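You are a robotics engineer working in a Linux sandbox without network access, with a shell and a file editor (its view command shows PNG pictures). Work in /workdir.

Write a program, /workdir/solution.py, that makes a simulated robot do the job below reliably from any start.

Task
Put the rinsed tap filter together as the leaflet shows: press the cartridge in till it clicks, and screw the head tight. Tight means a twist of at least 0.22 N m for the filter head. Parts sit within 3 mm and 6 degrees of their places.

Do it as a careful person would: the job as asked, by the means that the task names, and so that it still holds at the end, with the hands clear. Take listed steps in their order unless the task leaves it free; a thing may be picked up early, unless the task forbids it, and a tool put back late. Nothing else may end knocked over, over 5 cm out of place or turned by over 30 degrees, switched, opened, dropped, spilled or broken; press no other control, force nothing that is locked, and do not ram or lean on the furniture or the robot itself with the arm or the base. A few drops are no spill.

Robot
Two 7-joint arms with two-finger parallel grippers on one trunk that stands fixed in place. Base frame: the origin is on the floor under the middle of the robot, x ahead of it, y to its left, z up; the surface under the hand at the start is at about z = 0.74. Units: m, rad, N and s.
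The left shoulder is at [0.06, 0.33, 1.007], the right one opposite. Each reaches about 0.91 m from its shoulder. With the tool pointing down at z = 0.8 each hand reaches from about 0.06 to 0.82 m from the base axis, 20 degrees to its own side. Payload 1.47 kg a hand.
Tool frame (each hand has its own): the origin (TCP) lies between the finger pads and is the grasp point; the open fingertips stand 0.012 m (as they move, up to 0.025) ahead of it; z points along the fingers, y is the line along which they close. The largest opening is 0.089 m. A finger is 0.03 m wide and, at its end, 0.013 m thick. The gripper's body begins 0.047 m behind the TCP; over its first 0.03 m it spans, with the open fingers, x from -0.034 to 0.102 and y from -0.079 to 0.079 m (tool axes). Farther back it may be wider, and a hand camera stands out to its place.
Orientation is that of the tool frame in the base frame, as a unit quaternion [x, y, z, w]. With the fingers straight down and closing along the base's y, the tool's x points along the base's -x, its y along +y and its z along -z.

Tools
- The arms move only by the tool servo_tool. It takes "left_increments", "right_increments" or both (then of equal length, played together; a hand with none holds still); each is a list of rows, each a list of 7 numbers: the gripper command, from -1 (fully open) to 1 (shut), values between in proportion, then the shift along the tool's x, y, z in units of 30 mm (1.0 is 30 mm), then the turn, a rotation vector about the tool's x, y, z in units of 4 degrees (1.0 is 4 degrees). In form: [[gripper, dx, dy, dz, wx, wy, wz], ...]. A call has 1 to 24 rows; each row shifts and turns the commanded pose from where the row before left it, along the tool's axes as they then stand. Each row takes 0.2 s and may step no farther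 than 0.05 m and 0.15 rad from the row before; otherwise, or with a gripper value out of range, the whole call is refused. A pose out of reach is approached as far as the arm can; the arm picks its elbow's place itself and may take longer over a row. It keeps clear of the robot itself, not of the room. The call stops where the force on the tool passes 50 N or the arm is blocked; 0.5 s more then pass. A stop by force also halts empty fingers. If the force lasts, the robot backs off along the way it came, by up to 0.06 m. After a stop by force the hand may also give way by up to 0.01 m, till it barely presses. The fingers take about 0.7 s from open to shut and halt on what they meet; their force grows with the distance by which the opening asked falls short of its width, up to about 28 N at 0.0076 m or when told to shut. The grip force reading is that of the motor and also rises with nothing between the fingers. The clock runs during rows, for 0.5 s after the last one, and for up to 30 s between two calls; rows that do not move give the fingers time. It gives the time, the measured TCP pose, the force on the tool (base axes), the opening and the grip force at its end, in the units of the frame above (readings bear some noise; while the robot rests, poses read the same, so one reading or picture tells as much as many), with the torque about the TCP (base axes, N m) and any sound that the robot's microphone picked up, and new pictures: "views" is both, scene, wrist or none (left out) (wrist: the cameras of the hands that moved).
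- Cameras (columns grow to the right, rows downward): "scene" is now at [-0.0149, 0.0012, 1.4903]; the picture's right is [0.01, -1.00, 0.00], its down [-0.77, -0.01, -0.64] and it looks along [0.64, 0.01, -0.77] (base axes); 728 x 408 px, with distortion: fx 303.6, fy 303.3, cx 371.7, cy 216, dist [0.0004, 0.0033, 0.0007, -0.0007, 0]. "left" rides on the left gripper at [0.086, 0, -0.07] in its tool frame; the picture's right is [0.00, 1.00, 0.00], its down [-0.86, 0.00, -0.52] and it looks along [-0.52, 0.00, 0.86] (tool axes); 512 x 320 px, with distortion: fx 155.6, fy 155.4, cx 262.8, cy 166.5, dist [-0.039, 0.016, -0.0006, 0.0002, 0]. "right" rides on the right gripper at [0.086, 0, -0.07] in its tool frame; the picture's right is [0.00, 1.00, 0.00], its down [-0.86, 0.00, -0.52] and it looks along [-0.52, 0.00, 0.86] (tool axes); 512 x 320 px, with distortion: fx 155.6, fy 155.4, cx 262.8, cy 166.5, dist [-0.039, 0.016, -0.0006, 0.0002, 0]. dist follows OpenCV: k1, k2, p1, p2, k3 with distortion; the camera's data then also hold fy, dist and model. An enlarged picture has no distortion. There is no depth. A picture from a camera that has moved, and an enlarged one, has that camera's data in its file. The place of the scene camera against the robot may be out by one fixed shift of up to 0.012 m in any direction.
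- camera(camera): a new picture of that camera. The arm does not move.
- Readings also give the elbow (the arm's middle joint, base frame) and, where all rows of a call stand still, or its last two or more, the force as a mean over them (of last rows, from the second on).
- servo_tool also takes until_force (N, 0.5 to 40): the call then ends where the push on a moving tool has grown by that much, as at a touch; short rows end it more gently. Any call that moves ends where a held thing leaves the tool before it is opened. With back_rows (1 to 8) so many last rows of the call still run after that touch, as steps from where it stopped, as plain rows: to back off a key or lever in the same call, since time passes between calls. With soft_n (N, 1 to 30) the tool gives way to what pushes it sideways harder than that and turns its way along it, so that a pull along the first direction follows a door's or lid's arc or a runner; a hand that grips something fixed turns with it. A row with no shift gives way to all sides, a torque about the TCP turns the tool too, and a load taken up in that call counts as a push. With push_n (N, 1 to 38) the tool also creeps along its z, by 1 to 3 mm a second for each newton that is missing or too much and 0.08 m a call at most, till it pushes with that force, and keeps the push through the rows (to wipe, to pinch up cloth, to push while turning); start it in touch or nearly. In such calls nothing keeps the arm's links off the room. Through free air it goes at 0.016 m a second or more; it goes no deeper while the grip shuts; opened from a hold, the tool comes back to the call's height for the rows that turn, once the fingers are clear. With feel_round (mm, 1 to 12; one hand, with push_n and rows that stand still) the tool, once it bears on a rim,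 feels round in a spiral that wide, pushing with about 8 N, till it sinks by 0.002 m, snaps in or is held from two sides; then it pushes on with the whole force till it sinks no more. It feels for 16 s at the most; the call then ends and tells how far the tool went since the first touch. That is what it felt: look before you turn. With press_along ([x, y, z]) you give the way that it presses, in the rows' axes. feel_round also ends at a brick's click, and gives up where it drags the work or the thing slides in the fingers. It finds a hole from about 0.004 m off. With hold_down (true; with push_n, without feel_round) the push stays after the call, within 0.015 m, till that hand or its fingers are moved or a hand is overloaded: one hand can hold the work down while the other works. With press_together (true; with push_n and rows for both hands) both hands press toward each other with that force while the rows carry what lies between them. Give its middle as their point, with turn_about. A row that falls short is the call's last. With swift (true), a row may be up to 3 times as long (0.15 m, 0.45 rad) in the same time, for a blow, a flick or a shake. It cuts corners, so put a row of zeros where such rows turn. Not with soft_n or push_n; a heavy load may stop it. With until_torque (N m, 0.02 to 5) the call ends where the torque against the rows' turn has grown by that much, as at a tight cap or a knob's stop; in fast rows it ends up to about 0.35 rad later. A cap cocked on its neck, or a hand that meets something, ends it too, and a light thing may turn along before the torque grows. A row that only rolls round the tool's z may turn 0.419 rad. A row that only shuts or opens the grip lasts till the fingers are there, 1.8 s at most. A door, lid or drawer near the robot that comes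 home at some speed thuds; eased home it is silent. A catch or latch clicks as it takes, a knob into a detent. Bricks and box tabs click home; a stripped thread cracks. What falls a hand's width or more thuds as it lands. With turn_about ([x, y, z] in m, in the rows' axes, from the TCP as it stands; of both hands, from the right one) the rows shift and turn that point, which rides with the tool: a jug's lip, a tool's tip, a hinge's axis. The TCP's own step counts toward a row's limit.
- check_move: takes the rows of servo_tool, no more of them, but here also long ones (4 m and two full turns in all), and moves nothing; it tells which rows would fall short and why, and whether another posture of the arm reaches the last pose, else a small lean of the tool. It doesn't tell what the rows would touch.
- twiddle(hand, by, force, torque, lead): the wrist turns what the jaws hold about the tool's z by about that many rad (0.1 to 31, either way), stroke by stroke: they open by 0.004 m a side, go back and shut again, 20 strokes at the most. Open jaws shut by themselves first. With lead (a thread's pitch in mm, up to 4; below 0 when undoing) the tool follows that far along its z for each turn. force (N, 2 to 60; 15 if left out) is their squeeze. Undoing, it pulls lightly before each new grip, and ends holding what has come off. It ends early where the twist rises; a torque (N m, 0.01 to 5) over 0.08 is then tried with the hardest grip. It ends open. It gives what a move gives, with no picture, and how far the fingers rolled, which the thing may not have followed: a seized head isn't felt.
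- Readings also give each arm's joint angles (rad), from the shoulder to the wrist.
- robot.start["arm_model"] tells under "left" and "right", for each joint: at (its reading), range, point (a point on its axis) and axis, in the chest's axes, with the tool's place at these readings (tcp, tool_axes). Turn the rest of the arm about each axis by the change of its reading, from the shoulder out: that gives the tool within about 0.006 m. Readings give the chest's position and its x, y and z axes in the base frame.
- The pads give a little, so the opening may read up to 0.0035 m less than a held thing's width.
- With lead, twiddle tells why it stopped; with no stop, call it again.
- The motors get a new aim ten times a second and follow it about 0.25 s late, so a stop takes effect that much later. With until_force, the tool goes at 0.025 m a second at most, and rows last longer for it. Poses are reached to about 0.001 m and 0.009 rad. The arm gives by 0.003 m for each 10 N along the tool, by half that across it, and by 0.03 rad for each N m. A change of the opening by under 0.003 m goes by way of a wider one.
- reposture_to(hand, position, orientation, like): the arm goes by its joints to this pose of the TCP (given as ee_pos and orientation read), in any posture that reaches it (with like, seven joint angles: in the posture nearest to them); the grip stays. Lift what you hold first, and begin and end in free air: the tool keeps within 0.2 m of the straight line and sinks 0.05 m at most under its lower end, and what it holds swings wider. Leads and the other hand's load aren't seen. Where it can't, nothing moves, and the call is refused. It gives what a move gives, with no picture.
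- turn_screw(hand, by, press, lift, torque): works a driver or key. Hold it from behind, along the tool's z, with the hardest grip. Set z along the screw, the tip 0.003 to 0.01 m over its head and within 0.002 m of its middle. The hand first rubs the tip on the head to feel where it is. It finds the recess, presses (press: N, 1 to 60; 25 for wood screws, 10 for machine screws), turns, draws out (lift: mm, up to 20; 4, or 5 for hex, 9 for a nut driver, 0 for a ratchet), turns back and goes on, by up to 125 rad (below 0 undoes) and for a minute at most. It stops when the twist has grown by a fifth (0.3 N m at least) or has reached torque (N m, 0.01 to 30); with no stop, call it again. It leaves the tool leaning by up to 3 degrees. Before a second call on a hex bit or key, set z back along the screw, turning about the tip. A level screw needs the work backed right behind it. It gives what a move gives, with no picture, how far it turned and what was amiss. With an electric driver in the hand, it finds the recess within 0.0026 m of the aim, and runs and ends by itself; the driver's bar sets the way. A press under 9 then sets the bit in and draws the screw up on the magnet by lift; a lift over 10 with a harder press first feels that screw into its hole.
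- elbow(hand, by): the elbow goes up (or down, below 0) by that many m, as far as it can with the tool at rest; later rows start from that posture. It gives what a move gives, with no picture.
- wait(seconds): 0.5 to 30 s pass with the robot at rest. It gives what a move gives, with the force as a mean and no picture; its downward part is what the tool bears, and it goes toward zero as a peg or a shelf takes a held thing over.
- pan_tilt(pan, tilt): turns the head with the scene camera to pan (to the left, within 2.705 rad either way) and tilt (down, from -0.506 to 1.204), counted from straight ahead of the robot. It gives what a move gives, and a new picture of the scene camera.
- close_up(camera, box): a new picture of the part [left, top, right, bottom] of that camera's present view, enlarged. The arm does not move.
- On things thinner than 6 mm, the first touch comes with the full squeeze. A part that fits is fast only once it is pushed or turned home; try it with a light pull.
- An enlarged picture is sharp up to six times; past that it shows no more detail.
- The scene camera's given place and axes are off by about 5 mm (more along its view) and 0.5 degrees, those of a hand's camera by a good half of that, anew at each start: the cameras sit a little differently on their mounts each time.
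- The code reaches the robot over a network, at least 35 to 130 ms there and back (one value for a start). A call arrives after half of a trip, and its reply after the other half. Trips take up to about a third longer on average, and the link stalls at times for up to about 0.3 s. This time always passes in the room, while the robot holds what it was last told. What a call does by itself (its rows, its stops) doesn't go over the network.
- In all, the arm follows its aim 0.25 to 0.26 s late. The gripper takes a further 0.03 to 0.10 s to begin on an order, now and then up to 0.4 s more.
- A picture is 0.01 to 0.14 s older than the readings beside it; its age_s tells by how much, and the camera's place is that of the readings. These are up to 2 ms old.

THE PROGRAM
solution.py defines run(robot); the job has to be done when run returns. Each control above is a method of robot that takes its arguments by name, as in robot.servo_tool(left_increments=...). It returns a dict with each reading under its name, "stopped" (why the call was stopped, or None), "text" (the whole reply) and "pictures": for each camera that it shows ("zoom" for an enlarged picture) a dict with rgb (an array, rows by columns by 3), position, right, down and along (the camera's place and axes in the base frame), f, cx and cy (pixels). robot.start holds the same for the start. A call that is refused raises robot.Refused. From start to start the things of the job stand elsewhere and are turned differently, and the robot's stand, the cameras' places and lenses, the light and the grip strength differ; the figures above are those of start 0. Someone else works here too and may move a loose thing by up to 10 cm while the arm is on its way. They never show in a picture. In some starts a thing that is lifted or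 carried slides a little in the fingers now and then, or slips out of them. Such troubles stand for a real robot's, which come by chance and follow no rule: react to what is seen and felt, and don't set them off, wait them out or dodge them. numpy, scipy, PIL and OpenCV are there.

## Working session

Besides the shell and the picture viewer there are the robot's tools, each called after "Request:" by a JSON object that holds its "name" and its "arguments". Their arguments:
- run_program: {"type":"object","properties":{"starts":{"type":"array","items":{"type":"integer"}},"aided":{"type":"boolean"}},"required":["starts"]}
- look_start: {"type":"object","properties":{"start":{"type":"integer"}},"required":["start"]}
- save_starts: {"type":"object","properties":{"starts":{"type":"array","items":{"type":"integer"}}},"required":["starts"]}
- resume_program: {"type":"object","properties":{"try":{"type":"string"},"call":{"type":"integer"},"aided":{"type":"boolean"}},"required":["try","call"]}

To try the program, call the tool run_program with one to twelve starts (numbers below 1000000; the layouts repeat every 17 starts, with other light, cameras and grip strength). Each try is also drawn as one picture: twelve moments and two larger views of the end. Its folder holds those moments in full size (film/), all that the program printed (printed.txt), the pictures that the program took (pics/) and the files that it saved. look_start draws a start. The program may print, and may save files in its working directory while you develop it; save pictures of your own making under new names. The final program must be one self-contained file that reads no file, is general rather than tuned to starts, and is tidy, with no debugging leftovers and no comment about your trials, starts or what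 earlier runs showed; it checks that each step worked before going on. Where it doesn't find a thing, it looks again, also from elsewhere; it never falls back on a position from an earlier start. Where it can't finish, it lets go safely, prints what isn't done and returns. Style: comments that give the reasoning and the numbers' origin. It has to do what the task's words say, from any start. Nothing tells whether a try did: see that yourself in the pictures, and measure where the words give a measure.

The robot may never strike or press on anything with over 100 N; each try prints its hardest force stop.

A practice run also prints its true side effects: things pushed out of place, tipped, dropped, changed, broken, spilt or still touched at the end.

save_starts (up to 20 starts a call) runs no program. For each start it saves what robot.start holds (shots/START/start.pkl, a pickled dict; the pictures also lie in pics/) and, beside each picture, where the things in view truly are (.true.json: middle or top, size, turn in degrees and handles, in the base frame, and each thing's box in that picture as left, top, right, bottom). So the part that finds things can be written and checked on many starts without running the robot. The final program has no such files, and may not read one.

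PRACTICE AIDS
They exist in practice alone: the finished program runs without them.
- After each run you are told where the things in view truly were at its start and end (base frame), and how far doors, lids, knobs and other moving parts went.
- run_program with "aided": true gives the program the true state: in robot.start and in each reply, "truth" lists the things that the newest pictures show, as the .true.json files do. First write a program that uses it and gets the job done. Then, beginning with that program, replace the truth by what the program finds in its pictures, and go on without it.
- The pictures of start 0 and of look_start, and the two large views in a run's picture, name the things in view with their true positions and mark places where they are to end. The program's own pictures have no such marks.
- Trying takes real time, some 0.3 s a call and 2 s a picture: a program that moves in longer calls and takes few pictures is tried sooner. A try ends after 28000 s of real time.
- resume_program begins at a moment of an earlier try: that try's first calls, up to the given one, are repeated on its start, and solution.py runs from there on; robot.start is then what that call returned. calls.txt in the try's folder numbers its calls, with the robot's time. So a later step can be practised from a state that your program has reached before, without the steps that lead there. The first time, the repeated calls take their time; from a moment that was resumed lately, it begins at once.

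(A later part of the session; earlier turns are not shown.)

```bash
cd /workdir && cat src/f_plan.py; cat debug.py
```

```text
# ---------------------------------------------------------------- planning

HOVER = 0.065       # back-off before a grasp: there the hand camera's axis crosses the tool's
SPARE = 0.016       # the fingers open this much wider than the part
AMPLE = 0.015       # more room than this is no better
# Where the fingertips take a part to fit it, as a height over its foot. Cartridge and sleeve:
# just over the bowl's rim when they are home (58 mm). Ring: just clear of what it lies
# on; they feel their way on from there. Head: most of its ribbed band.
TIPS_AT = {CARTRIDGE: 61 * MM, SLEEVE: 61 * MM, RING: 0.8 * MM, HEAD: 15 * MM}
# The fingers stay this high over the bowl's foot: over the rim, the socket, the ring.
TIPS_OVER = {CARTRIDGE: 65 * MM, SLEEVE: 65 * MM, RING: 20 * MM, HEAD: 56 * MM}
RING_SIDE = 8 * MM  # one side of the ring, between flat pads: its 4 mm and its bow


def backed(poses, distance):
    return poses @ pose_of(origin=-distance * UP)


def handy(poses):
    """Those tool poses that point down within 62 degrees (any flatter, the hand meets the table),
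    with the fingers side by side."""
    return poses[(poses[:, 2, 2] < -0.47) & (np.abs(poses[:, 2, 1]) < 0.3)]


def grasps(body, tilt, station, bite, roll=0, aside=0):
    """Tool poses all round a body: tilted from its axis (degrees), with the fingertips 'bite' past
    the point that is 'station' over the foot and 'aside' of the axis."""
    axes = rot([0, math.pi + math.radians(tilt), 0]) @ rot(math.radians(roll) * UP)
    tips = pose_of(axes, (0, aside, station) + bite * axes[:, 2])
    width = width_of(Body(body.shape, (0, 0, 0)).moved(np.linalg.inv(tips)))
    return handy(backed(body.frame @ SPINS @ tips, fingertip(width)))


def grasp_kinds(shape, purpose):
    """The arguments of grasps() that may serve a purpose ('free': to take a part off the filter). A
    part that is hemmed in is shifted by its ends or, if it is the ring, by one side."""
    bites = np.array([10, 6, 3]) * MM
    if shape is RING:
        tilts = range(-90, 91, 15) if purpose in ('free', 'leave') else [0]
        asides = np.array([-1, 1]) * (RING.radius - RING_SIDE / 2) if purpose == 'shift' else [0]
        return grid(tilts, [TIPS_AT[RING], 2.5 * MM], [0], [0], asides)
    if purpose in ('fit', 'free'):
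        return grid([0], [TIPS_AT[shape]], [0])
    if purpose == 'shift':
        return grid([-90, 90], [shape.length / 2], bites, [90])
    # Near the middle of its weight, so that it does not pivot; on the head, that is on its wide band.
    stations = np.array((0.35, 0.45) if shape is HEAD else (0.5, 0.65)) * shape.length
    return grid(range(-60, 61, 15) if purpose == 'stand' else range(-165, 181, 15), stations, bites)


def merit(shape, tilt, station, bite, *_):
    """What a kind of grasp is worth in room: a deep bite holds better, and the ring is best taken
    square and low."""
    return -4 * station - 0.1 * MM * abs(tilt) if shape is RING else 0.7 * bite


def in_hand(body, pose):
    """A part in the frame of a tool pose; if it is the same both ways, with its top toward the palm."""
    held = body.moved(np.linalg.inv(pose))
    return held.reversed() if held.shape.two_way and held.axis[2] > 0 else held


def width_of(held):
    """How wide a held part is between the fingers."""
    if abs(held.axis[1]) > 0.7:
        return held.shape.length
    return RING_SIDE if abs(held.middle[1]) > 0.015 else 2 * held.shape.radius


def placings(held, targets):
    """Tool poses that put the held part at the targets, turned any way about its axis."""
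    return handy(np.concatenate([t.frame @ SPINS @ np.linalg.inv(held.frame) for t in targets]))


def leavings(held, spots):
    """Tool poses that have the held part touch a spot whichever way it hangs, and how much higher its
    middle is than it need be: the lower, the less it will tumble."""
    leans = pose_of(HANGING @ rot(np.radians([-45, -20, 0, 20, 45])[:, None] * (0, 1, 0)))
    fingers = hand_shape(round(width_of(held), 3))[1] + 1.5 * MM * UP     # so that they do not touch first
    middles = carried(leans, held.middle[None])[:, 0]
    heights = middles[:, 2] - carried(leans, np.vstack([held.skin(), fingers]))[..., 2].min(axis=1)
    poses = (SPINS[::2, None] @ shifted(leans, heights[:, None] * UP - middles)).reshape(-1, 4, 4)
    poses = np.concatenate([shifted(poses, spot.foot) for spot in spots])
    return poses, np.resize(heights - heights.min(), len(poses))


class Planner:
    """Chooses grasps, places and routes by the room that they leave."""

    def __init__(self, bench, arms):
        self.bench, self.arms = bench, arms
        self.failed = []        # the grasps that have been tried in vain since the last good one

    def room(self, arm, poses, joints, opening, without=(), held=None):
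        """The least distance from the hand, its load and the forearm to anything, for each pose."""
        _, fingers, rest = hand_shape(round(opening, 3))
        if held is not None:
            fingers = np.vstack([fingers, held.skin()])
        links = arm.chain.forward(joints)[1]
        # Balls of 65 mm stand for the wrist and the forearm.
        balls = [links[:, 4], (links[:, 4] + links[:, 3]) / 2, backed(poses, 0.24)[:, :3, 3]]
        points = np.concatenate([carried(poses, np.vstack([fingers, rest])), np.stack(balls, axis=1)], axis=1)
        # The fingers are known best and have to go close to the table: there 1 mm counts as 10.
        counts = (len(fingers), len(rest), len(balls))
        pad, worth = np.repeat([0, 4 * MM, 0.065], counts), np.repeat([10, 1, 1], counts)
        ground, things = self.bench.obstacles(without)
        parked = next(other.parking for other in self.arms if other is not arm)
        things.append(Box((-0.07, -0.09, -0.35), (0.12, 0.09, 0.02), parked))      # the other hand and wrist
        low = np.min([points[..., 2] - self.bench.table] + [box.gap(points) for box in ground], axis=0)
        gaps = np.minimum((low - pad) * worth, np.min([thing.gap(points) for thing in things], axis=0) - pad)
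        # Stay off the robot's trunk, and off the things that stand beyond the table's ends.
        hand = points[:, :-len(balls)]
        bounds = np.minimum(hand[..., 0] - 0.14, self.bench.inset(hand)[1] + 0.13)
        return np.minimum(gaps.min(axis=1), bounds.min(axis=1))

    def rate(self, arm, poses, width, without, lift=0.04):
        """How good each pose is for taking or leaving a part, with the ways in and out; -inf if
        it is out of reach or leaves under 2 mm of room."""
        score, left = np.full(len(poses), AMPLE), np.arange(len(poses))
        wide = min(width + SPARE, WIDEST)
        for stage, opening in ((poses, width), (poses, wide), (backed(poses, HOVER), wide),
                               (backed(poses, HOVER / 2), wide), (shifted(poses, lift * UP), width)):
            if len(left):
                joints, reached = arm.chain.solve(stage[left])
                left, joints = left[reached], joints[reached]
            if len(left):
                room = self.room(arm, stage[left], joints, opening, without)
                score[left] = np.minimum(score[left], room)
                left, joints = left[room > 2 * MM], joints[room > 2 * MM]
        rated = np.full(len(poses), -np.inf)
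        if len(left):
            # Between equals: the tool upright, the wrist little turned, the elbow well bent, the hand on its own side.
            across = -poses[left, 1, 3] * np.sign(arm.chain.shoulder[1])
            rated[left] = score[left] - MM * (4 * (1 + poses[left, 2, 2]) + 0.4 * joints[:, 6] ** 2 + joints[:, 4] ** 2
                                              + 6 * ramp(-joints[:, 3], -1.3, -0.7) + 4 * ramp(across, -0.1, 0.3))
        return rated

    def best(self, arm, poses, width, without, lift=0.04, costs=0):
        rated = self.rate(arm, poses, width, without, lift) - costs
        return (rated.max(), poses[np.argmax(rated)]) if len(poses) else (-np.inf, None)

    def spots(self, shape, lying):
        """Some free, flat places for a part, from which a hand can take it further. A lying
        part points away from the bowl, so that the leaning hand has room to stand it up."""
        places = grid(np.arange(0.40, 0.73, 0.02), np.arange(-0.34, 0.35, 0.02), [0])      # between the shoulders
        disc = np.vstack([share * SPINS[:, :3, 0] for share in (0.5, 1)])
        heights = self.bench.floor(places[:, None] + disc * (0.055 if lying else shape.radius + 0.02))
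        places[:, 2] = heights[:, 0]
        free = np.min([thing.gap(places + 0.01 * UP) for thing in self.bench.obstacles([shape])[1]], axis=0)
        free = np.minimum(free, self.bench.inset(places)[0])
        away = (places - self.bench.bowl.foot) * (1, 1, 0)
        score = np.minimum(free, 0.08) - 0.15 * np.linalg.norm(away, axis=1)    # room for the hand, then nearness
        axes = unit(away + 1e-9) if lying else np.tile(UP, (len(places), 1))
        hover = (shape.radius if lying else TIPS_AT[shape]) + fingertip(0) + HOVER + 0.02    # with 20 mm in hand
        tools = np.array([pose_of(frame_of(-way, HANGING[:, 0]), place + hover * way)
                          for place, way in zip(places, unit(axes + UP))])
        reached = np.any([arm.chain.solve(tools)[1] for arm in self.fitters()], axis=0)
        score[~reached | (np.ptp(heights, axis=1) > 0) | (free < shape.radius + 0.03)] = -np.inf
        last = self.bench.parts[shape]
        if not lying and angle(last.axis, UP) < 5:      # to stand it where it stands would gain nothing
            score[np.linalg.norm(places - last.foot, axis=1) < 0.04] = -np.inf
        chosen = []
        while len(chosen) < 6 and np.isfinite(score.max()):
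            place, axis = places[np.argmax(score)], axes[np.argmax(score)]
            chosen.append(Body(shape, place + lying * (shape.radius * UP - axis * shape.length / 2), axis))
            score[np.linalg.norm(places - place, axis=1) < 0.07] = -np.inf
        return chosen

    def fitters(self):
        """The arms that reach the highest pose in fitting, with the sleeve over the cartridge."""
        tool = pose_of(HANGING, self.bench.bowl.at(0.19))
        arms = [arm for arm in self.arms if arm.chain.solve(tool[None])[1][0]]
        return arms or [min(self.arms, key=lambda arm: np.linalg.norm(arm.chain.shoulder - tool[:3, 3]))]

    def destination(self, arm, held, purpose, targets):
        """Score and tool pose of the best way to leave a held part for a purpose."""
        shape, width = held.shape, width_of(held)
        if purpose != 'fit':
            poses, fall = leavings(held, targets) if purpose == 'leave' else (placings(held, targets), 0)
            way = np.linalg.norm(poses[:, :3, 3] - self.bench.parts[shape].middle, axis=1)
            return self.best(arm, poses, width, [shape], costs=0.02 * way + fall)   # 0.1 m is worth 2 mm of room
        poses = placings(held, [Body(shape, arm.bowl.at(SEAT[shape]))])
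        # Crooked between the pads by 7 degrees, a part has one finger jut out under it onto the bowl.
        if angle(held.axis, -UP) > 20 or abs(held.axis[1]) > 0.12 or width != 2 * shape.radius or not len(poses):
            return -np.inf, None
        if carried(poses[0], hand_shape(round(width, 3))[1])[:, 2].min() < arm.bowl.at(TIPS_OVER[shape] - 4 * MM)[2]:
            return -np.inf, None
        return self.best(arm, poses, width, [shape, BOWL], self.bench.clear_of_filter(shape))

    def options(self, shape):
        """What can be done with a part, best first: fit it, stand it up for a grasp from above, lay
        it down so that it can be stood up, shift it to where there is room, or just leave it there."""
        yield 'fit', []
        upright = self.spots(shape, lying=False)
        lying = [] if shape is RING else self.spots(shape, lying=True)
        for purpose, spots in (('stand', upright), ('lay', lying), ('shift', lying or upright), ('leave', upright)):
            if spots:
                yield purpose, spots

    def delivery(self, arm, first):
        """Purpose and tool pose for what the arm holds, going through the options from 'first' on."""
        for purpose, targets in itertools.dropwhile(lambda option: option[0] != first, self.options(arm.held.shape)):
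            score, pose = self.destination(arm, arm.held, purpose, targets)
            if np.isfinite(score):
                return purpose, pose
        raise Setback(f'there is no place for the {arm.held.shape.name}')

    def is_new(self, pose):
        """Whether a grasp differs from each one that has failed by 25 mm or 25 degrees."""
        steps = [np.linalg.inv(pose) @ failed for failed in self.failed]
        return all(np.linalg.norm(s[:3, 3]) > 0.025 or np.linalg.norm(rotvec(s[:3, :3])) > 0.44 for s in steps)

    def grasp(self, body):
        """The arm and the grasp that bring a part furthest toward the bowl."""
        shape, on_bowl = body.shape, self.bench.is_on_bowl(body)
        without = [shape, BOWL] if on_bowl else [shape]
        ends = [body, body.reversed()] if shape.two_way and not on_bowl else [body]
        # To clear the bowl, the fingers have to straddle it evenly when they take the ring off it.
        aside = (body.middle - self.bench.bowl.foot) * (1, 1, 0) * (on_bowl and shape is RING)
        for purpose, targets in self.options(shape):
            choices = [(pose, tuple(kind)) for kind in grasp_kinds(shape, 'free' if on_bowl else purpose)
                       for end in ends for pose in grasps(end, *kind)
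                       if self.is_new(pose) and abs(aside @ pose[:3, 1]) < 4 * MM]
            if not choices:
                continue
            poses, found = np.array([pose for pose, _ in choices]), []
            for arm in self.arms:
                rated = self.rate(arm, poses, width_of(in_hand(body, poses[0])), without)
                rated += [merit(shape, *kind) for _, kind in choices]
                # Of each kind of grasp only the best goes on.
                ranks = [i for i in np.argsort(rated) if np.isfinite(rated[i])]
                found += {choices[i][1]: (rated[i], arm, poses[i]) for i in ranks}.values()
            best = (-np.inf, None, None)
            for score, arm, pose in sorted(found, key=lambda f: -f[0]):
                if score + AMPLE - 5 * MM > best[0]:    # else no destination could make up for it
                    score += self.destination(arm, in_hand(body, pose), purpose, targets)[0]
                    best = max(best, (score, arm, pose), key=lambda b: b[0])
            if np.isfinite(best[0]):
                return best[1:]
        self.failed = []
        raise Setback(f'there is no way to take the {shape.name} where it is')

    def route(self, arm, goal):
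        """Poses from where the tool is to the goal: the joints turn evenly, which keeps them within
        their range, with a hop over things if need be."""
        ends = np.array([arm.pose, goal])
        inward = unit((arm.chain.shoulder - ends[:, :3, 3]) * (1, 1, 0))
        without = [] if arm.held is None else [arm.held.shape]
        best = (-np.inf, None)
        for hop in (0, 0.03, 0.06, 0.1, 0.15):
            keys = np.array([ends[0], *shifted(ends, hop * (UP + 0.4 * inward)), ends[1]])
            joints, reached = arm.chain.solve(keys)
            if hop == 0 or reached[1:3].all():
                # A pose for each 30 mm or so: 1/16 rad of the arm's joints, 1/8 rad of the wrist's.
                counts = (np.abs(np.diff(joints, axis=0)) * (16, 16, 16, 16, 8, 8, 8)).max(axis=1)
                joints = np.vstack([joints[:1]] + [np.linspace(a, b, math.ceil(n) + 1)[1:]
                                                   for a, b, n in zip(joints, joints[1:], counts)])
                poses = arm.chain.forward(joints)[0]
                room = self.room(arm, poses, joints, max(arm.opening, arm.asked), without, arm.held)
                # The ends are what they are; in between there should be 30 mm.
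                margin = room.min() - min(room[0], room[-1], 0.03)
                best = max(best, (margin, [*poses[1:-1], goal], room.min()), key=lambda b: b[0])
                if margin > -2 * MM:
                    break
        if best[0] < -2 * MM and best[2] < 5 * MM:
            raise Setback(f'there is no free way for the {arm.side} hand')
        return best[1]

    def viewpoint(self, arm, point, roll=0, distance=0.2, aside=0):
        """A tool pose whose camera looks at the point. With no roll the camera is on the far side
        of the hand; 'aside' leans the tool sideways. Of the possible poses, the nearest to that."""
        out = unit((point - arm.chain.shoulder) * (1, 1, 0))
        # What may be changed: an outward lean, more roll (both in degrees), more distance.
        changes = grid([0, 10, 20, 30, 40], [0, -30, 30, -60, 60, -100, 100], [0, 0.04, 0.08])
        axes = np.array([rot(np.cross(out, UP) * math.radians(lean)) @ rot(out * math.radians(aside))
                         @ frame_of(-UP, rot(UP * math.radians(roll + more)) @ out) for lean, more, _ in changes])
        target = arm.mount[:3, 3] + (distance + changes[:, 2:]) * arm.mount[:3, 2]
        poses = pose_of(axes, point - np.einsum('nij,nj->ni', axes, target))
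        joints, reached = arm.chain.solve(poses)
        reached &= self.room(arm, poses, joints, WIDEST) > 0.025
        if not reached.any():
            raise Setback(f'the {arm.side} hand cannot look there')
        return poses[reached][np.argmin((np.abs(changes) @ (1, 0.3, 200))[reached])]


# ======== debug instrumentation (not part of the final program)
import pickle, traceback, builtins
def print(*a,**k):
    t=' '.join(map(str,a))
    with open('log.txt','a') as f: f.write(t+'\n')
    if t.startswith('The head bears'): _why['T'+t[25:30]]=['']
    if t.startswith('Trying'): _why.setdefault(t[14:-1],[]).append(_calls[0])
    if t.startswith(('Giving','The filter')): builtins.print(t[:90] if t[0]=='G' else 'OK','; '.join(f"{k.replace('the ','')[:28]} {v[0]}"+(f' x{len(v)}' if len(v)>1 else '') for k,v in _why.items()))
_why={}
np.set_printoptions(precision=1, suppress=True, linewidth=200)
_N={'cartridge':'filter cartridge','sleeve':'mesh sleeve','head':'filter head','ring':'sealing ring','bowl':'filter bowl'}
_L=[None]; _calls=[0]; _views=[]
def _t(): return f"[{_calls[0]} {_L[0].readings['time']:.0f}s]"
def _b(b):
    return 'None' if b is None else f"{b.shape.name} mid{b.middle*1000} tilt{angle(b.axis,UP):.1f}"
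def _err(b):
    if b is None: return ''
    for t in _L[0].readings.get('truth') or []:
        if t['name']==_N[b.shape.name]: return f" ERR{(b.middle-t['centre'])*1000} truetilt {t['tilt']}"
    return ''
def _wrap(cls,name,after):
    f=getattr(cls,name)
    def g(self,*a,**k):
        r=f(self,*a,**k); after(self,r,*a,**k); return r
    setattr(cls,name,g)
_call=Link.call
def _c(self,control,**k):
    _L[0]=self; _calls[0]+=1
    r=_call(self,control,**k)
    for l in r['text'].split('\n'):
        if l.startswith('heard') or 'out of reach' in l or (l.startswith('stopped') and 'as much as was asked' not in l) or (control=='twiddle' and l.startswith('fingers')): print(_t(),'   !!',control,l[:200])
    return r
Link.call=_c
_sure=[]
_conf=confirm
def confirm(view,guess,*a,**k):
    r=_conf(view,guess,*a,**k); _sure.append(round(float(r[1]),2)); return r
def _s():
    s=list(_sure); _sure.clear(); return s
_wrap(Job,'spot',lambda s,r,v,sh: print(_t(),'spot',sh.name,r,_s(),_b(s.bench.parts.get(sh)),_err(s.bench.parts.get(sh))))
_wrap(Job,'examine',lambda s,r,arm,b: print(_t(),'examine',arm.side,_s(),_b(r),_err(r),'| from bowl',None if r is None else (r.foot-arm.bowl.at(SEAT[r.shape]))*1000))
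_ch=Job.check_hold
def _check(self,arm):
    b=arm.held; r=_ch(self,arm); h=arm.held
    print(_t(),'hold',_s(),'foot',h.foot*1000,'axis',np.degrees(h.axis[:2]),'moved',(h.middle-b.middle)*1000,f'{angle(h.axis,b.axis):.1f}',_err(h.moved(arm.pose)),'open',arm.opening,arm.read('grip_force'))
    return r
Job.check_hold=_check
_wrap(Job,'inspect',lambda s,r,arm,sh: print(_t(),'INSPECT',arm.side,_s(),f'rise {r[0]*1000:.1f} square {r[1]}',_b(s.bench.parts[sh]),_err(s.bench.parts[sh]),'top off',(s.bench.parts[sh].at(sh.length)-arm.bowl.foot)[:2]*1000))
_wrap(Job,'take',lambda s,r,sh: print(_t(),'took',sh.name,r.read('opening')*1000,r.read('grip_force')))
_wrap(Job,'calibrate',lambda s,r,arm: print(_t(),'calib',arm.side,_b(arm.bowl),_err(arm.bowl),arm.mount_error*1000,(arm.tint*100)))
_wrap(Job,'find_bench',lambda s,r: print(_t(),'bench',round(s.bench.sure,2),_b(s.bench.bowl),'leaflet',s.bench.leaflet[:2,3]*1000,np.degrees(rotvec(s.bench.leaflet[:3,:3])[2]).round(1)))
def _d(arm,p): return f"{arm.side} {p[:3,3]*1000} lean {angle(p[:3,2],-UP):.0f} q{arm.chain.solve(p[None])[0][0]}"
_wrap(Planner,'grasp',lambda s,r,b: print(_t(),'GRASP',b.shape.name,_d(*r)))
_wrap(Planner,'delivery',lambda s,r,arm,*a: print(_t(),'DELIVER',r[0],_d(arm,r[1]) if r[0] else ''))
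def _pe(arm,p):
    return f"miss{(arm.pose[:3,3]-p[:3,3])*1000} rot{np.degrees(rotvec(arm.pose[:3,:3]@p[:3,:3].T))} F{arm.read('force')}"
_wrap(Arm,'feel',lambda s,r,p,f: print(_t(),'  feel',r,f"z{s.pose[2,3]*1000:.1f}",_pe(s,p)))
_wrap(Arm,'settle',lambda s,r,p,*a: print(_t(),'  settle',_pe(s,p)))
_wrap(Arm,'press',lambda s,r,f,**k: print(_t(),'  press',f,r,f'z{s.pose[2,3]*1000:.1f}',s.read('force')))
def _tr(s,r,arm,p):
    q=arm.chain.solve(p[None])[0][0]; d=arm.read('joint angles')-q
    if np.abs(d).max()>0.9: print(_t(),'  travel drift',arm.side,d,'elbow',arm.read('elbow')*1000)
_wrap(Job,'travel',_tr)
_wrap(Arm,'look',lambda s,r,*a,**k: _views.append((_calls[0],r)))

import io, base64, zlib
_SH={x.name:x for x in (BOWL,CARTRIDGE,SLEEVE,RING,HEAD,SOCKET)}
_states={}
class _P(pickle.Pickler):
    def persistent_id(s,o):
        if isinstance(o,Shape): return o.name
        if o is _L[0].robot: return 'robot'
        if isinstance(o,type) and globals().get(o.__name__) is o and o.__module__.startswith('<'): return '#'+o.__name__
        if isinstance(o,np.ndarray) and o.size>20000: return 'big'
def _snap(job):
    f=io.BytesIO(); _P(f).dump(job); _states[_calls[0]]=zlib.compress(f.getvalue())
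def _restore(robot,data,call):
    class U(pickle.Unpickler):
        def persistent_load(s,k): return robot if k=='robot' else None if k=='big' else globals()[k[1:]] if k[0]=='#' else _SH[k]
    job=U(io.BytesIO(zlib.decompress(base64.b64decode(data)))).load()
    _L[0]=job.link; _calls[0]=call
    job.link.readings.update(robot.start)
    return job
def _before(name):
    f=getattr(Job,name)
    def g(self,*a,**k):
        _snap(self); return f(self,*a,**k)
    setattr(Job,name,g)
for _n in ('advance','insert','screw','deliver','take','set_down','lift'): _before(_n)
_run=run
def run(robot):
    try:
        if 'RESUME' in globals(): probe(_restore(robot,*RESUME))
        else: _run(robot)
    except Exception: traceback.print_exc(limit=-4,file=__import__('sys').stdout)
    print(_t(),'END')
    pickle.dump(_states,open('states.pkl','wb'))
```

```bash
cd /workdir && ls runs | tail -20; f=$(ls -d runs/055_start276 2>/dev/null); echo $f; grep -n "BAD" -A70 $f/log.txt | cut -c1-220 | head -120
```

```text
053_start1003
053_start1004
053_start1005
053_start1006
053_start1007
053_start1008
053_start1009
053_start1010
053_start1011
053_start1012
054_start1013
054_start1014
054_start1015
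054_start1016
054_start1017
055_start1016
055_start276
055_start278
055_start280
055_start283
runs/055_start276
22:[55 109s] BAD [2.5 2.  0. ]
23-[60 113s]   settle miss[0.4 0.6 0. ] rot[0.3 0.  0.4] F[-0.3 -0.7 -0.6]
24-[61 116s]   feel False z860.0 miss[-0.6 -0.4 -0.7] rot[-0.2 -0.  -0. ] F[-0.1  0.9 -0.1]
25-[66 120s]   settle miss[ 0.4  0.3 -0.1] rot[ 0.3  0.  -0. ] F[-0.2 -0.5 -0.3]
26-[67 121s]   feel True z852.1 miss[1.4 1.  9.4] rot[ 0.3  0.  -0. ] F[-0.7 -0.1  1. ]
27-[69 125s]   press 15   z846.1 [0.8 0.2 0.3]
28-[70 128s]    !! servo_tool heard: snap
29-[71 129s]   press 20 snap  z844.0 [2.3 1.  0.4]
30-The cartridge has clicked in.
31-[79 140s] INSPECT right [0.84, 0.85, 0.82, 0.82] rise 1.8 square False cartridge mid[506.6 -58.  800.1] tilt4.8  ERR[-0.4  1.   1.1] truetilt 4 top off [4.9 3.6]
32-[79 140s] GRASP cartridge right [509.5 -55.6 844.5] lean 5 q[ 0.6  0.4  0.   1.9 -0.   1.  -0.1]
33-[83 148s]   feel False z847.6 miss[ 0.7 -0.1  0.1] rot[ 0.2 -0.   0. ] F[-0.1  0.9  0.1]
34-[87 151s]   settle miss[ 0.3 -0.2 -0.2] rot[ 0.2 -0.   0. ] F[ 1.1 -0.2 -0.1]
35-[88 152s]   feel False z844.2 miss[ 0.5  0.2 -0.3] rot[-0.3 -0.1  0.1] F[-0.8  0.1  1. ]
36-[89 153s] took cartridge 29.7 28.4
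37-[91 157s]   press 15   z844.5 [ 2.2 -0.4  0.1]
38-[93 161s]   press 20   z844.3 [ 0.8 -0.3  0.2]
39-[95 165s]   press 25   z844.3 [1.7 0.8 0.2]
40-[103 175s] INSPECT right [0.85, 0.84, 0.84, 0.83] rise 1.1 square False cartridge mid[506.1 -57.5 799.4] tilt5.0  ERR[-0.9  0.5  0.4] truetilt 5 top off [4.5 4.2]
41-[103 175s] GRASP cartridge right [509.1 -55.  843.7] lean 5 q[ 0.6  0.4  0.   1.9 -0.   1.  -0.1]
42-[107 183s]   feel False z846.4 miss[-0.2  0.2 -0.3] rot[-0.   0.1  0.2] F[-0.7 -0.7 -0.4]
43-[107 183s]   settle miss[-0.2  0.2 -0.3] rot[-0.   0.1  0.2] F[-0.7 -0.7 -0.4]
44-[108 184s]   feel False z844.2 miss[ 0.  -0.6  0.5] rot[-0.   0.1  0.2] F[-0.3 -0.2  0.1]
45-[109 185s] took cartridge 29.6 28.2
46-[111 189s]   press 15   z844.4 [1.4 0.9 0.1]
47-[113 193s]   press 20   z844.1 [2.2 0.7 0.7]
48-[115 197s]   press 25   z844.1 [ 2.5 -0.1  0. ]
49-[123 207s] INSPECT right [0.84, 0.83, 0.85, 0.84] rise 1.2 square False cartridge mid[506.  -57.1 799.5] tilt5.4  ERR[-1.   0.9  0.5] truetilt 5 top off [4.1 5.2]
50-[123 207s] GRASP cartridge right [508.7 -53.9 843.8] lean 5 q[ 0.6  0.4  0.   1.9 -0.   1.  -0. ]
51-[127 215s]   feel False z847.0 miss[-0.1  0.1  0.2] rot[-0.  -0.4  0.3] F[-0.2 -0.3 -0.1]
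52-[127 215s]   settle miss[-0.1  0.1  0.2] rot[-0.  -0.4  0.3] F[-0.2 -0.3 -0.1]
53-[128 216s]   feel False z843.8 miss[ 0.5  0.6 -0. ] rot[ 0.   0.1 -0.2] F[-0.2  0.1  0. ]
54-[129 217s] took cartridge 29.6 28.3
55-[131 221s]   press 15   z843.2 [ 2.3 -0.3  1. ]
56-[133 225s]   press 20   z843.1 [ 2.6 -0.5  1.1]
57-[135 229s]   press 25   z842.9 [ 1.9 -0.1  0.7]
58-[143 239s] INSPECT right [0.8, 0.79, 0.89, 0.87] rise 1.0 square False cartridge mid[505.7 -56.5 799.4] tilt5.3  ERR[-0.3  0.5  0.4] truetilt 5 top off [3.1 6.2]
59-[143 239s] GRASP cartridge right [507.6 -52.9 843.7] lean 5 q[ 0.6  0.4  0.   1.9 -0.1  0.9  0.1]
60-[147 247s]   feel False z846.4 miss[-1.1 -0.2 -0.3] rot[0.  0.1 0.1] F[-0.3 -0.7  0.7]
61-[148 248s]   settle miss[ 0.  -0.3 -0.2] rot[0.  0.1 0.1] F[-0.4  0.2 -0.3]
62-[149 249s]   feel False z843.7 miss[-0.8  0.1 -0. ] rot[0.  0.1 0.1] F[0.2 0.3 0.2]
63-[150 250s] took cartridge 30.099999999999998 28.0
64-[152 254s]   press 15   z843.8 [-0.6 -0.4  2.7]
65-[154 258s]   press 20   z844.0 [ 0.5 -0.1  0.3]
66-[156 262s]   press 25   z843.7 [ 2.9 -0.2  1.3]
67-[164 273s] INSPECT right [0.86, 0.81, 0.88, 0.88] rise 1.2 square False cartridge mid[505.6 -55.7 799.5] tilt5.7  ERR[-0.4  0.3  0.5] truetilt 5 top off [2.9 7.4]
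68-[164 273s] GRASP cartridge right [507.4 -51.7 843.9] lean 6 q[ 0.6  0.4  0.   1.9 -0.1  1.  -0. ]
69-[168 282s]   feel False z845.9 miss[ 0.4  0.1 -0.9] rot[-0.1  0.   0.1] F[-0.3  0.3 -0.2]
70-[168 282s]   settle miss[ 0.4  0.1 -0.9] rot[-0.1  0.   0.1] F[-0.3  0.3 -0.2]
71-[169 283s]   feel False z844.2 miss[-0.1 -0.3  0.3] rot[ 0.  -0.1 -0.4] F[-1.2  0.4 -0.4]
72-[170 284s] took cartridge 29.6 28.3
73-[172 288s]   press 15   z844.2 [1.6 0.6 0.5]
74-[174 292s]   press 20   z844.1 [ 2.  -0.5  0.1]
75-[176 296s]   press 25   z844.0 [ 2.8  0.  -0.3]
76-[184 306s] INSPECT right [0.86, 0.86, 0.89, 0.89] rise 1.3 square False cartridge mid[505.4 -55.6 799.7] tilt5.5  ERR[-0.6  0.4  0.7] truetilt 5 top off [2.2 7.6]
77-[184 306s] GRASP cartridge right [506.7 -51.5 844. ] lean 6 q[ 0.6  0.4  0.   1.9 -0.1  0.9 -0.1]
78-[188 317s]   feel False z846.8 miss[-0.4 -0.8 -0.2] rot[-0.1 -0.1 -0.2] F[ 0.2 -0.4  0.2]
79-[190 318s]   settle miss[ 0.3  0.  -0.1] rot[0.1 0.4 0.3] F[ 0.1  1.  -0.5]
80-[191 319s]   feel False z843.7 miss[ 0.   0.5 -0.3] rot[-0.  -0.  -0.2] F[0.3 0.  0.9]
81-[192 320s] took cartridge 30.099999999999998 27.6
82-[194 324s]   press 15   z843.8 [-0.5 -0.5  2.5]
83-[196 328s]   press 20   z843.8 [ 2.4  0.3 -0.9]
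84-[198 332s]   press 25   z843.2 [ 1.8 -1.9  2.2]
85-[206 343s] INSPECT right [0.86, 0.86, 0.89, 0.88] rise 1.2 square False cartridge mid[505.  -55.5 799.5] tilt5.4  ERR[-1.   0.5  0.5] truetilt 5 top off [1.7 7.6]
86-[206 343s] GRASP cartridge right [506.2 -51.5 843.9] lean 5 q[ 0.6  0.4  0.   1.9 -0.1  0.9  0.1]
87-[210 352s]   feel False z846.5 miss[-0.1  0.6 -0.3] rot[ 0.1 -0.   0.1] F[-0.3  0.5 -0.7]
88-[210 352s]   settle miss[-0.1  0.6 -0.3] rot[ 0.1 -0.   0.1] F[-0.3  0.5 -0.7]
89-[211 353s]   feel False z843.5 miss[-0.1 -0.6 -0.4] rot[-0.4 -0.   0.1] F[ 0.3  0.6 -0.6]
90-[212 354s] took cartridge 30.0 28.4
91-[214 358s]   press 15   z843.9 [ 1.2 -0.6  0.4]
92-[216 362s]   press 20   z843.5 [ 1.5 -0.5  1.1]
```

```bash
cd /workdir && cat src/c_vision.py src/d_search.py
```

```text
# ---------------------------------------------------------------- pictures

class View:
    """A picture with its camera. 'tint' is the colour of the grey plate in that camera."""

    def __init__(self, picture, tint=(1, 1, 1)):
        self.rgb = picture['rgb'].astype(np.float32) / np.float32(tint)
        self.size = np.array(self.rgb.shape[1::-1])
        self.eye = np.array(picture['position'], float)
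        self.axes = Rotation.from_matrix(
            np.column_stack([picture['right'], picture['down'], picture['along']])).as_matrix()
        self.focal = np.array([picture['f'], picture.get('fy', picture['f'])])
        self.centre = np.array([picture['cx'], picture['cy']])
        self.dist = picture.get('dist')
        self.blockers = []      # things that may stand between this camera and a part
        self._scores = {}

    def correct(self, error):
        """Moves the camera by a mounting error (shift, turn) given in its own axes."""
        self.eye = self.eye + self.axes @ error[:3]
        self.axes = self.axes @ rot(error[3:])
        return self

    def depth(self, points):
        return (points - self.eye) @ self.axes[:, 2]

    def pixel(self, points, error=None):
        local = (points - self.eye) @ self.axes
        if error is not None:
            local = (local - error[:3]) @ rot(error[3:])
        xy = local[..., :2] / np.maximum(local[..., 2:], 1e-3)
        if self.dist is not None:
            k1, k2, p1, p2, k3 = self.dist
            x, y = xy[..., 0], xy[..., 1]
            r2 = x * x + y * y
            gain = 1 + r2 * (k1 + r2 * (k2 + r2 * k3))
            xy = np.stack([x * gain + 2 * p1 * x * y + p2 * (r2 + 2 * x * x),
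                           y * gain + 2 * p2 * x * y + p1 * (r2 + 2 * y * y)], axis=-1)
        return self.centre + self.focal * xy

    def rays(self, pixels):
        """Lines of sight, for an enlarged picture: that has no distortion."""
        xy = (pixels - self.centre) / self.focal
        return unit(np.column_stack([xy, np.ones(len(xy))]) @ self.axes.T)

    def inside(self, pixels, margin=0):
        return np.all((pixels >= margin) & (pixels <= self.size - 1 - margin), axis=-1)

    def colour_at(self, points):
        """The usual colour at those of the points that are in the picture."""
        pixels = self.pixel(points)
        return np.median(sample(self.rgb, pixels[self.inside(pixels)]), axis=0)

    def score(self, colour):
        """How much each pixel looks like the colour, 0 to 1."""
        if colour not in self._scores:
            # Logs of colour ratios do not depend on shading; the offset calms dark pixels. Each
            # ramp runs from just outside the surroundings' values to just inside the part's.
            red, green, blue = np.moveaxis(np.log(cv2.GaussianBlur(self.rgb, (0, 0), 0.7) + 8), -1, 0)
            warm, cool, light = red - green, blue - green, (red + green + blue) / 3
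            light = light - np.median(light)
            self._scores[colour] = {
                'blue': lambda: ramp(cool, 0.15, 0.4),
                'green': lambda: ramp(np.minimum(-warm, -cool), 0.1, 0.35),
                'red': lambda: ramp(warm, 0.35, 0.7) * ramp(cool, -0.6, -0.4),
                'orange': lambda: ramp(np.minimum(1.4 * warm, -cool), 0.12, 0.28) * ramp(-warm, -0.65, -0.45),
                'white': lambda: ramp(red - np.median(red), 0.25, 0.5) * ramp(cool, -0.35, -0.25),
                'grey': lambda: ramp(warm, -0.17, -0.06) * ramp(-light, -0.25, -0.1),
                'bright': lambda: light / 0.3,      # only its steps count
            }[colour]().astype(np.float32)
        return self._scores[colour]

    def blocked(self, points):
        reach = np.linalg.norm(points - self.eye, axis=1)
        rays = (points - self.eye) / reach[:, None]
        hidden = np.zeros(len(points), bool)
        for thing in self.blockers:
            hidden |= thing.distance(self.eye, rays) < reach - 0.7 * MM
        return hidden


def sample(image, pixels):
    """Bilinear look-up at an array of pixel places of any shape."""
    flat = pixels.reshape(-1, 2).astype(np.float32)
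    padded = np.resize(flat, (len(flat) // 1024 + 1, 1024, 2))
    values = cv2.remap(image, padded, None, cv2.INTER_LINEAR, borderMode=cv2.BORDER_REPLICATE)
    return values.reshape(-1, *image.shape[2:])[:len(flat)].reshape(*pixels.shape[:-1], *image.shape[2:])


class Edges:
    """The colour edges that a body should show in a view, paired with the edges that are there."""

    def __init__(self, view, body, search):
        axes = frame_of(body.axis, view.eye - body.foot)
        eye = (view.eye - body.foot) @ axes
        self.view = view
        self.scale = max(view.depth(body.middle), 0.03) / view.focal[0]     # metres a pixel
        local, tangents = body.shape.contours(eye, max(1.5 * MM, 2 * self.scale))
        points = body.foot + local @ axes.T
        pixels = view.pixel(points)
        along = unit(view.pixel(points + 0.1 * MM * tangents @ axes.T) - pixels + 1e-9)
        normals = np.column_stack([-along[:, 1], along[:, 0]])

        # Keep the contours that have a sure colour on one side and another on the far side, with
        # the normal pointing away from the sure colour, and that nothing hides within 1.5 mm.
        step = max(0.8, 0.6 * MM / self.scale)
        sides = [body.shape.hit(eye, view.rays(pixels + s * step * normals) @ axes)[1] for s in (-1, 1)]
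        vague = ('air', 'mixed', 'black', 'shade')
        swap = np.isin(sides[0], vague)
        colours = np.where(swap, sides[1], sides[0])
        normals[swap] *= -1
        keep = (sides[0] != sides[1]) & ~np.isin(colours, vague) & view.inside(pixels, 4)
        if body.shape is BOWL:
            keep &= (sides[0] != 'mixed') & (sides[1] != 'mixed')
        for s in (-1.5, 1.5):
            keep &= ~view.blocked(points + s * MM * normals @ view.axes[:, :2].T)
        points, pixels, normals, colours = points[keep], pixels[keep], normals[keep], colours[keep]
        self.sure = ((sides[0] != 'mixed') & (sides[1] != 'mixed'))[keep]

        # Along each normal, take the nearest place where that colour ends: where its score falls
        # by about a half or more, within the two or three pixels that the camera's blur takes.
        span = int(np.clip(search / self.scale, 3, 60))
        width = 3 if self.scale < 0.6 * MM else 2
        offsets = np.arange(-span - width, span + width + 1)
        lines = pixels[:, None] + offsets[:, None] * normals[:, None]
        profile = np.zeros(lines.shape[:2])
        for colour in np.unique(colours):
            profile[colours == colour] = sample(view.score(colour), lines[colours == colour])
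        total = np.cumsum(np.pad(profile, ((0, 0), (1, 0))), axis=1)
        at = np.arange(width, len(offsets) - width)
        drop = (total[:, at] - total[:, at - width] - total[:, at + width + 1] + total[:, at + 1]) / width
        best = np.argmax(np.minimum(drop, 0.9) * (1 - 0.35 * np.abs(offsets[at]) / span), axis=1)
        self.found = drop[np.arange(len(best)), best] > 0.45
        spots = pixels + offsets[at][best, None] * normals

        # To a fraction of a pixel: where the colour is halfway between that of the two sides.
        fine = np.arange(-width - 1, width + 1.1, 0.5)
        for _ in range(2):
            rgb = sample(view.rgb, spots[:, None] + fine[:, None] * normals[:, None])
            near, far = rgb[:, :2].mean(axis=1), rgb[:, -2:].mean(axis=1)
            change = np.abs(np.einsum('nkc,nc->nk', np.diff(rgb, axis=1), near - far)) ** 2 + 1e-6
            middle = change @ (fine[1:] + fine[:-1]) / 2 / change.sum(axis=1)
            spots = spots + middle[:, None] * normals
        self.points, self.spots, self.normals = points, spots, normals

    def misses(self, points=None, error=None):
        """How far each model edge is from the edge found, in pixels."""
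        pixels = self.view.pixel(self.points if points is None else points, error)
        return ((pixels - self.spots) * self.normals).sum(axis=1)


def fit(body, views, searches=(6, 3, 1.5, 1), trust=(20 * MM, 0.5), mount=False):
    """Moves the body until its edges lie on those in the views. 'searches' are the distances (mm)
    searched in successive rounds, 'trust' the spread allowed to the given place and axis. With
    'mount', the cameras' common mounting error is fitted too, and the views are corrected by it.
    Returns the body, the share of its edges that were found in place, and that error."""
    first, error = body, np.zeros(6)
    # The hand cameras sit within about 3 mm and 0.3 degrees of their given places.
    spread = np.concatenate([np.ones(3) * trust[0], [trust[1]] * 2, np.repeat([3 * MM, 0.006], 3 * mount)])
    for search in searches:
        edges = [Edges(view, body, search * MM) for view in views]
        found = np.concatenate([e.found for e in edges])
        if found.sum() < 12:    # too few for the five unknowns
            return body, 0.0, error
        tolerance = np.concatenate([np.full(len(e.found), max(0.5, 0.2 * search * MM / e.scale)) for e in edges])
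        pivot, across = body.middle, frame_of(body.axis)[:, :2]

        def misses(x):
            turn = rot(across @ x[3:5])
            return np.concatenate([e.misses((e.points - pivot) @ turn.T + pivot + x[:3], x[5:] if mount else None)
                                   for e in edges])

        drift = np.concatenate([pivot - first.middle, np.cross(first.axis, body.axis) @ across, error[:6 * mount]])
        x = np.zeros(len(spread))
        slope = np.column_stack([(misses(1e-5 * unit_step) - misses(x)) / 1e-5 for unit_step in np.eye(len(x))])
        for round_ in range(6):
            miss = misses(x)
            # Cauchy weights; neighbouring edges err alike, so ten count as one against the prior.
            weight = found / (1 + (miss / (tolerance * max(1, 3 - round_))) ** 2) / tolerance ** 2 / 10
            x = x - np.linalg.solve(slope.T @ (slope * weight[:, None]) + np.diag(spread ** -2.0),
                                    slope.T @ (weight * miss) + (x + drift) / spread ** 2)
        body = body.moved(about(pivot, rot(across @ x[3:5]))).shifted(x[:3])
        if mount:
            error = error + x[5:]
            for view in views:
                view.correct(x[5:])
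    # An edge is in place within a pixel, or within the 0.5 mm to which the outlines are known.
    limit = np.concatenate([np.full(len(e.found), max(1.0, 0.5 * MM / e.scale)) for e in edges])
    sure = np.concatenate([e.sure for e in edges])
    if mount:
        x[5:] = 0       # the views hold that part by now
    good = found & (np.abs(misses(x)) < limit)
    return body, good[sure].sum() / max(sure.sum(), 20), error
# ---------------------------------------------------------------- finding things

def likeness(view, body, shifts):
    """For each shift of the body: how much of it shows its colours, less how much of its
    surroundings (a 6 mm band) does. 1 is a perfect match."""
    span = math.hypot(body.shape.radius, body.shape.length / 2) + 6 * MM
    steps = np.arange(-span, span, 2 * MM)
    points = body.middle + grid(steps, steps) @ frame_of(unit(body.middle - view.eye))[:, :2].T
    rays = unit(points - view.eye)
    distance, colours = body.hit(view.eye, rays)
    solid = np.isfinite(distance)
    points[solid] = view.eye + distance[solid, None] * rays[solid]
    near = cv2.dilate(solid.reshape(len(steps), -1).astype(np.uint8), np.ones((7, 7))).ravel() > 0
    points, colours = points[near], np.where(colours == 'bright', 'white', colours)[near]
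    pixels = view.pixel(points)
    seen = view.inside(pixels) & ~view.blocked(points)
    slides = view.pixel(body.middle + shifts) - view.pixel(body.middle)

    def mean(colour, where):
        chosen = pixels[seen & where]
        chosen = chosen[np.linspace(0, len(chosen) - 1, min(len(chosen), 150)).astype(int)]
        return sample(view.score(colour), chosen + slides[:, None]).sum(axis=1) / max(len(chosen), 20)

    own = [c for c in ('white', 'orange', 'green', 'red', 'blue') if np.any(colours == c)]
    others = ~np.isin(colours, ('mixed', 'shade'))
    contrasts = [mean(c, colours == c) - mean(c, others & (colours != c)) for c in own]
    return np.mean(contrasts, axis=0) if own else np.zeros(len(shifts))


def confirm(view, guess, searches=(5, 3, 1.5, 1)):
    """Fits a body to the view from a near guess. Returns it and how sure that is, 0 to 1."""
    body, quality, _ = fit(guess, [view], searches, trust=(8 * MM, 0.25))
    return body, (quality + likeness(view, body, np.zeros((1, 3)))[0]) / 2


def best_of(view, guesses, tried=3, allowed=lambda points: True):
    """The surest fit from the best matching guesses, each a body and the shifts that it may have.
    Fitting is slow, so it is spent only on those that match by a quarter or more."""
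    rated = []
    for body, shifts in guesses:
        match = likeness(view, body, shifts) * allowed(body.middle + shifts)
        rated.append((match.max(), body.shifted(shifts[np.argmax(match)])))
    fits = [confirm(view, body) for match, body in sorted(rated, key=lambda r: -r[0])[:tried] if match > 0.25]
    return max(fits, key=lambda f: f[1], default=(None, 0.0))


def resting_axes(shape):
    """The ways in which a shape can rest on a flat surface."""
    axes = [UP] if shape.two_way else [UP, -UP]
    if shape is not RING:
        axes += [rot(UP * math.radians(a))[:, 0] for a in range(0, 180 if shape.two_way else 360, 15)]
    return axes


def search(shape, view, bench):
    """Looks for a shape anywhere in the view. Returns the best body and how sure that is (0 to 1)."""
    # Seeds: the places on the table, as seen from above, that show most of the shape's colour.
    xs, ys = np.arange(*REACH_X, 2.5 * MM), np.arange(*REACH_Y, 2.5 * MM)
    places = grid(xs, ys, [bench.table + shape.length / 2])
    pixels = view.pixel(places)
    amount = sample(view.score(shape.colour), pixels) * view.inside(pixels) * (view.depth(places) > 0)
    amount = cv2.GaussianBlur(amount.reshape(len(xs), -1).astype(np.float32), (0, 0), shape.radius / (3 * MM)).ravel()
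    amount *= bench.is_open(places, 2 * shape.radius)
    near, shifts = np.arange(-6, 7, 3) * MM, np.arange(-30, 31, 3) * MM
    guesses = [(body, grid(near, near, near)) for body in bench.on_bowl(shape)]
    for _ in range(5):
        seed = places[np.argmax(amount)]
        if amount.max() < 0.04:     # even the thin ring fills a tenth of its place
            break
        amount *= np.linalg.norm(places - seed, axis=1) > 0.05
        for axis in resting_axes(shape):
            body = Body(shape, seed - axis * shape.length / 2, axis)
            guesses.append((bench.rested(body, view.eye), grid(shifts, shifts, [0])))
    return best_of(view, guesses, 4, lambda points: bench.is_open(points, 0))


def find_sheet(view, colour, sides, xs, ys, yaws):
    """The pose (a shift and a yaw) at which the sides of a sheet best part its colour from what
    lies round it, and that contrast. A side is (from, to, outward) in the sheet's frame. The
    search goes from coarse to fine, comparing ever narrower bands (mm) along the sides."""
    line = np.vstack([np.linspace(a, b, 20) for a, b, _ in sides])
    out = np.repeat([side[2] for side in sides], 20, axis=0)
    steps = np.array([xs[1] - xs[0], ys[1] - ys[0], yaws[1] - yaws[0]])
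    places = grid(xs, ys, yaws)
    for band in (20, 10, 5, 3, 3):
        poses = pose_of(rot(places[:, 2:] * UP), places * (1, 1, 0))
        pattern = np.vstack([line + share * band * MM * out for share in (-1, -0.4, 0.4, 1)])
        signs = np.repeat([1, -1], len(pattern) // 2) * 2 / len(pattern)
        contrast = np.concatenate([sample(view.score(colour), view.pixel(carried(some, pattern))) @ signs
                                   for some in np.array_split(poses, len(poses) // 1000 + 1)])
        best = np.argmax(contrast)
        steps = steps / 2.5
        places = places[best] + grid(*[np.arange(-3, 4)] * 3) * steps
    return poses[best], contrast[best]


# ---------------------------------------------------------------- the bench

TABLE = 0.74                                    # given; corrected once the bowl is measured
REACH_X, REACH_Y = (0.25, 0.95), (-0.8, 0.8)    # what the hands can get to
# The fixtures, as measured in pictures: the plate with the bowl's socket in its middle, two rails
# that hold the ring 8 mm up, and the leaflet, an A3 sheet that leans back on a stand.
PLATE = np.array([0.11, 0.18, 0.010])           # half sides, thickness
SOCKET = Shape('socket', None, [(0, 0, 'mixed'), (42, 0, 'mixed'), (42, 12, 'mixed'), (0, 12, 'mixed')])
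TABLE_FRONT, TABLE_HALF = 0.205, 0.6            # from the plate's middle to the table's edges
COUNTER = 0.02                                  # a counter at the left end is this much higher
RAILS = np.array([0.022, 0.036, 0.008])         # half sides of the pair, height
LEAFLET_HALF, LEAFLET_HIGH, LEAFLET_LEAN = 0.21, 0.297, math.radians(27)
# Height of each part's foot over the bowl's when it is home: the bowl's floor, its shoulder,
# the ring's top.
SEAT = {CARTRIDGE: 6 * MM, SLEEVE: 6 * MM, RING: 50 * MM, HEAD: 54 * MM}
# The ways in which the ring can hang on the filter: round the neck, over the sleeve's top, hooked on
# the sleeve or the rim. Each is its tilt (degrees), and its middle's way out and height (mm).
PERCHES = ((20, 3, 61), (35, 6, 68), (50, 12, 71), (80, 25, 54), (87, 30, 40))


class Bench:
    """What is known of the table and the things on it."""

    def __init__(self, view):
        """Finds the plate and the leaflet in a view from the robot's head."""
        self.table, self.bowl, self.rails = TABLE, None, None
        self.parts = {}         # where each loose part was last seen
        self.fitted = []        # the shapes that are home
        x, y, top = PLATE + TABLE * UP
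        sides = [((s * x, -y, top), (s * x, y, top), (s, 0, 0)) for s in (-1, 1)]
        sides += [((-x, s * y, top), (x, s * y, top), (0, s, 0)) for s in (-1, 1)]
        self.plate, plate_sure = find_sheet(view, 'grey', sides, np.arange(0.36, 0.85, 0.02),
                                            np.arange(-0.36, 0.37, 0.02), np.radians(np.arange(-90, 90, 10)))
        # Only the leaflet's lower third is seen against the table.
        slope = rot([0, LEAFLET_LEAN, 0])[:, 2]
        feet = [np.array([0, s * LEAFLET_HALF, TABLE]) for s in (-1, 1)]
        sides = [(feet[0], feet[1], -slope)] * 2 + [(f, f + 0.1 * slope, (0, np.sign(f[1]), 0)) for f in feet]
        self.leaflet, leaflet_sure = find_sheet(view, 'white', sides, np.arange(0.5, 1.1, 0.02),
                                                np.arange(-0.44, 0.45, 0.02), np.radians(np.arange(-50, 51, 6)))
        bowl = Body(BOWL, self.plate[:3, 3] + top * UP)
        shifts = grid(*[np.arange(-20, 21, 2) * MM] * 2, [0])
        match = likeness(view, bowl, shifts)
        bowl, _, _ = fit(bowl.shifted(shifts[np.argmax(match)]), [view], (4, 2), trust=(5 * MM, 0.001))
        self.bowl = self.rested(bowl, view.eye)
        self.sure = min(plate_sure, leaflet_sure, match.max())

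    def anchor(self, bowl):
        """Moves all that is known so that it agrees with a better measure of the bowl."""
        shift = bowl.foot - self.bowl.foot
        self.bowl, self.table = bowl, self.table + shift[2]
        self.plate[:2, 3] = bowl.foot[:2]
        self.leaflet[:2, 3] += shift[:2]
        self.parts = {shape: body.shifted(shift) for shape, body in self.parts.items()}
        return shift

    def put_rails_under(self, ring):
        self.rails = Box(RAILS * (-1, -1, 0), RAILS + (self.table + PLATE[2]) * UP,
                         pose_of(self.plate[:3, :3], ring.foot * (1, 1, 0)))

    def plate_points(self):
        """Points all over the plate's top."""
        shares = grid(np.linspace(-0.9, 0.9, 15), np.linspace(-0.9, 0.9, 25), [1])
        return carried(self.plate, shares * PLATE + self.table * UP)

    def ledges(self, pad=0.0):
        """The low fixtures: the plate, the counter and the rails."""
        plate = Box(-(PLATE + pad) * (1, 1, 0), (*PLATE[:2] + pad, self.table + PLATE[2]), self.plate)
        counter = Box((-1, TABLE_HALF - pad, 0), (1, 1, self.table + COUNTER), self.plate)
        return [box for box in (plate, counter, self.rails) if box]

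    def inset(self, points):
        """How far the points are inside the table's front and ends."""
        local = (points - self.plate[:3, 3]) @ self.plate[:3, :3]
        return local[..., 0] + TABLE_FRONT, TABLE_HALF - np.abs(local[..., 1])

    def floor(self, points):
        """Height of the surface under the points."""
        height = np.full(points.shape[:-1], self.table)
        for box in self.ledges():
            height[box.gap(points * (1, 1, 0) + TABLE / 2 * UP) < 0] = box.high[2]
        return height

    def rested(self, body, eye):
        """The body slid along the line of sight, on which one picture is vague, till it lies on something."""
        sight = unit(body.middle - eye)
        for _ in range(2):
            skin = body.skin()
            body = body.shifted(sight / sight[2] * np.max(self.floor(skin) - skin[:, 2]))
        return body

    def is_open(self, points, margin):
        """Whether a part could lie there: over the table, and not behind the leaflet, whose
        drawings have the parts' colours and, seen from the robot, cover a widening strip."""
        local = (points - self.leaflet[:3, 3]) @ self.leaflet[:3, :3]
        hidden = (local[..., 0] > margin) & (np.abs(local[..., 1]) < LEAFLET_HALF + 0.6 * local[..., 0])
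        return ~hidden & (np.minimum(*self.inset(points)) > -0.02 - margin)

    def on_bowl(self, shape):
        """Places at which a part may sit on the bowl: home, or caught higher up."""
        places = [Body(shape, self.bowl.at(SEAT[shape] + up * MM)) for up in (0, 10, 20, 30)]
        if shape is RING:
            for tilt, out, up in PERCHES:
                axis = rot([0, math.radians(tilt), 0])[:, 2]
                body = Body(RING, np.array([out, 0, up]) * MM - axis * RING.length / 2, axis)
                places += [body.moved(spin).shifted(self.bowl.foot) for spin in SPINS[::2]]
        return places

    def is_on_bowl(self, body):
        offset = body.middle - self.bowl.foot
        return np.hypot(*offset[:2]) < BOWL.radius + 5 * MM and offset[2] > 0.03

    def clear_of_filter(self, shape):
        """How far over its seat a part is 15 mm clear of what is built so far."""
        top = max([BOWL.length] + [SEAT[s] + s.length for s in self.fitted])
        return top - SEAT[shape] + 15 * MM

    def bodies(self, without=()):
        """The bowl and the parts. Leaving out the bowl leaves out all that is fitted to it."""
        built = [self.bowl] + [Body(s, self.bowl.at(SEAT[s])) for s in self.fitted]
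        return [b for b in built * (BOWL not in without) + list(self.parts.values()) if b.shape not in without]

    def obstacles(self, without=()):
        """The low fixtures, and everything else. The sheet is taken 6 mm nearer than it is seen."""
        leaning = self.leaflet @ pose_of(rot([0, LEAFLET_LEAN, 0]), self.table * UP)
        side = LEAFLET_HALF + 0.01
        things = [Box((-6 * MM, -side, -0.01), (0.1, side, LEAFLET_HIGH + 0.01), leaning), Body(SOCKET, self.bowl.foot)]
        return self.ledges(2 * MM), things + self.bodies(without)
```

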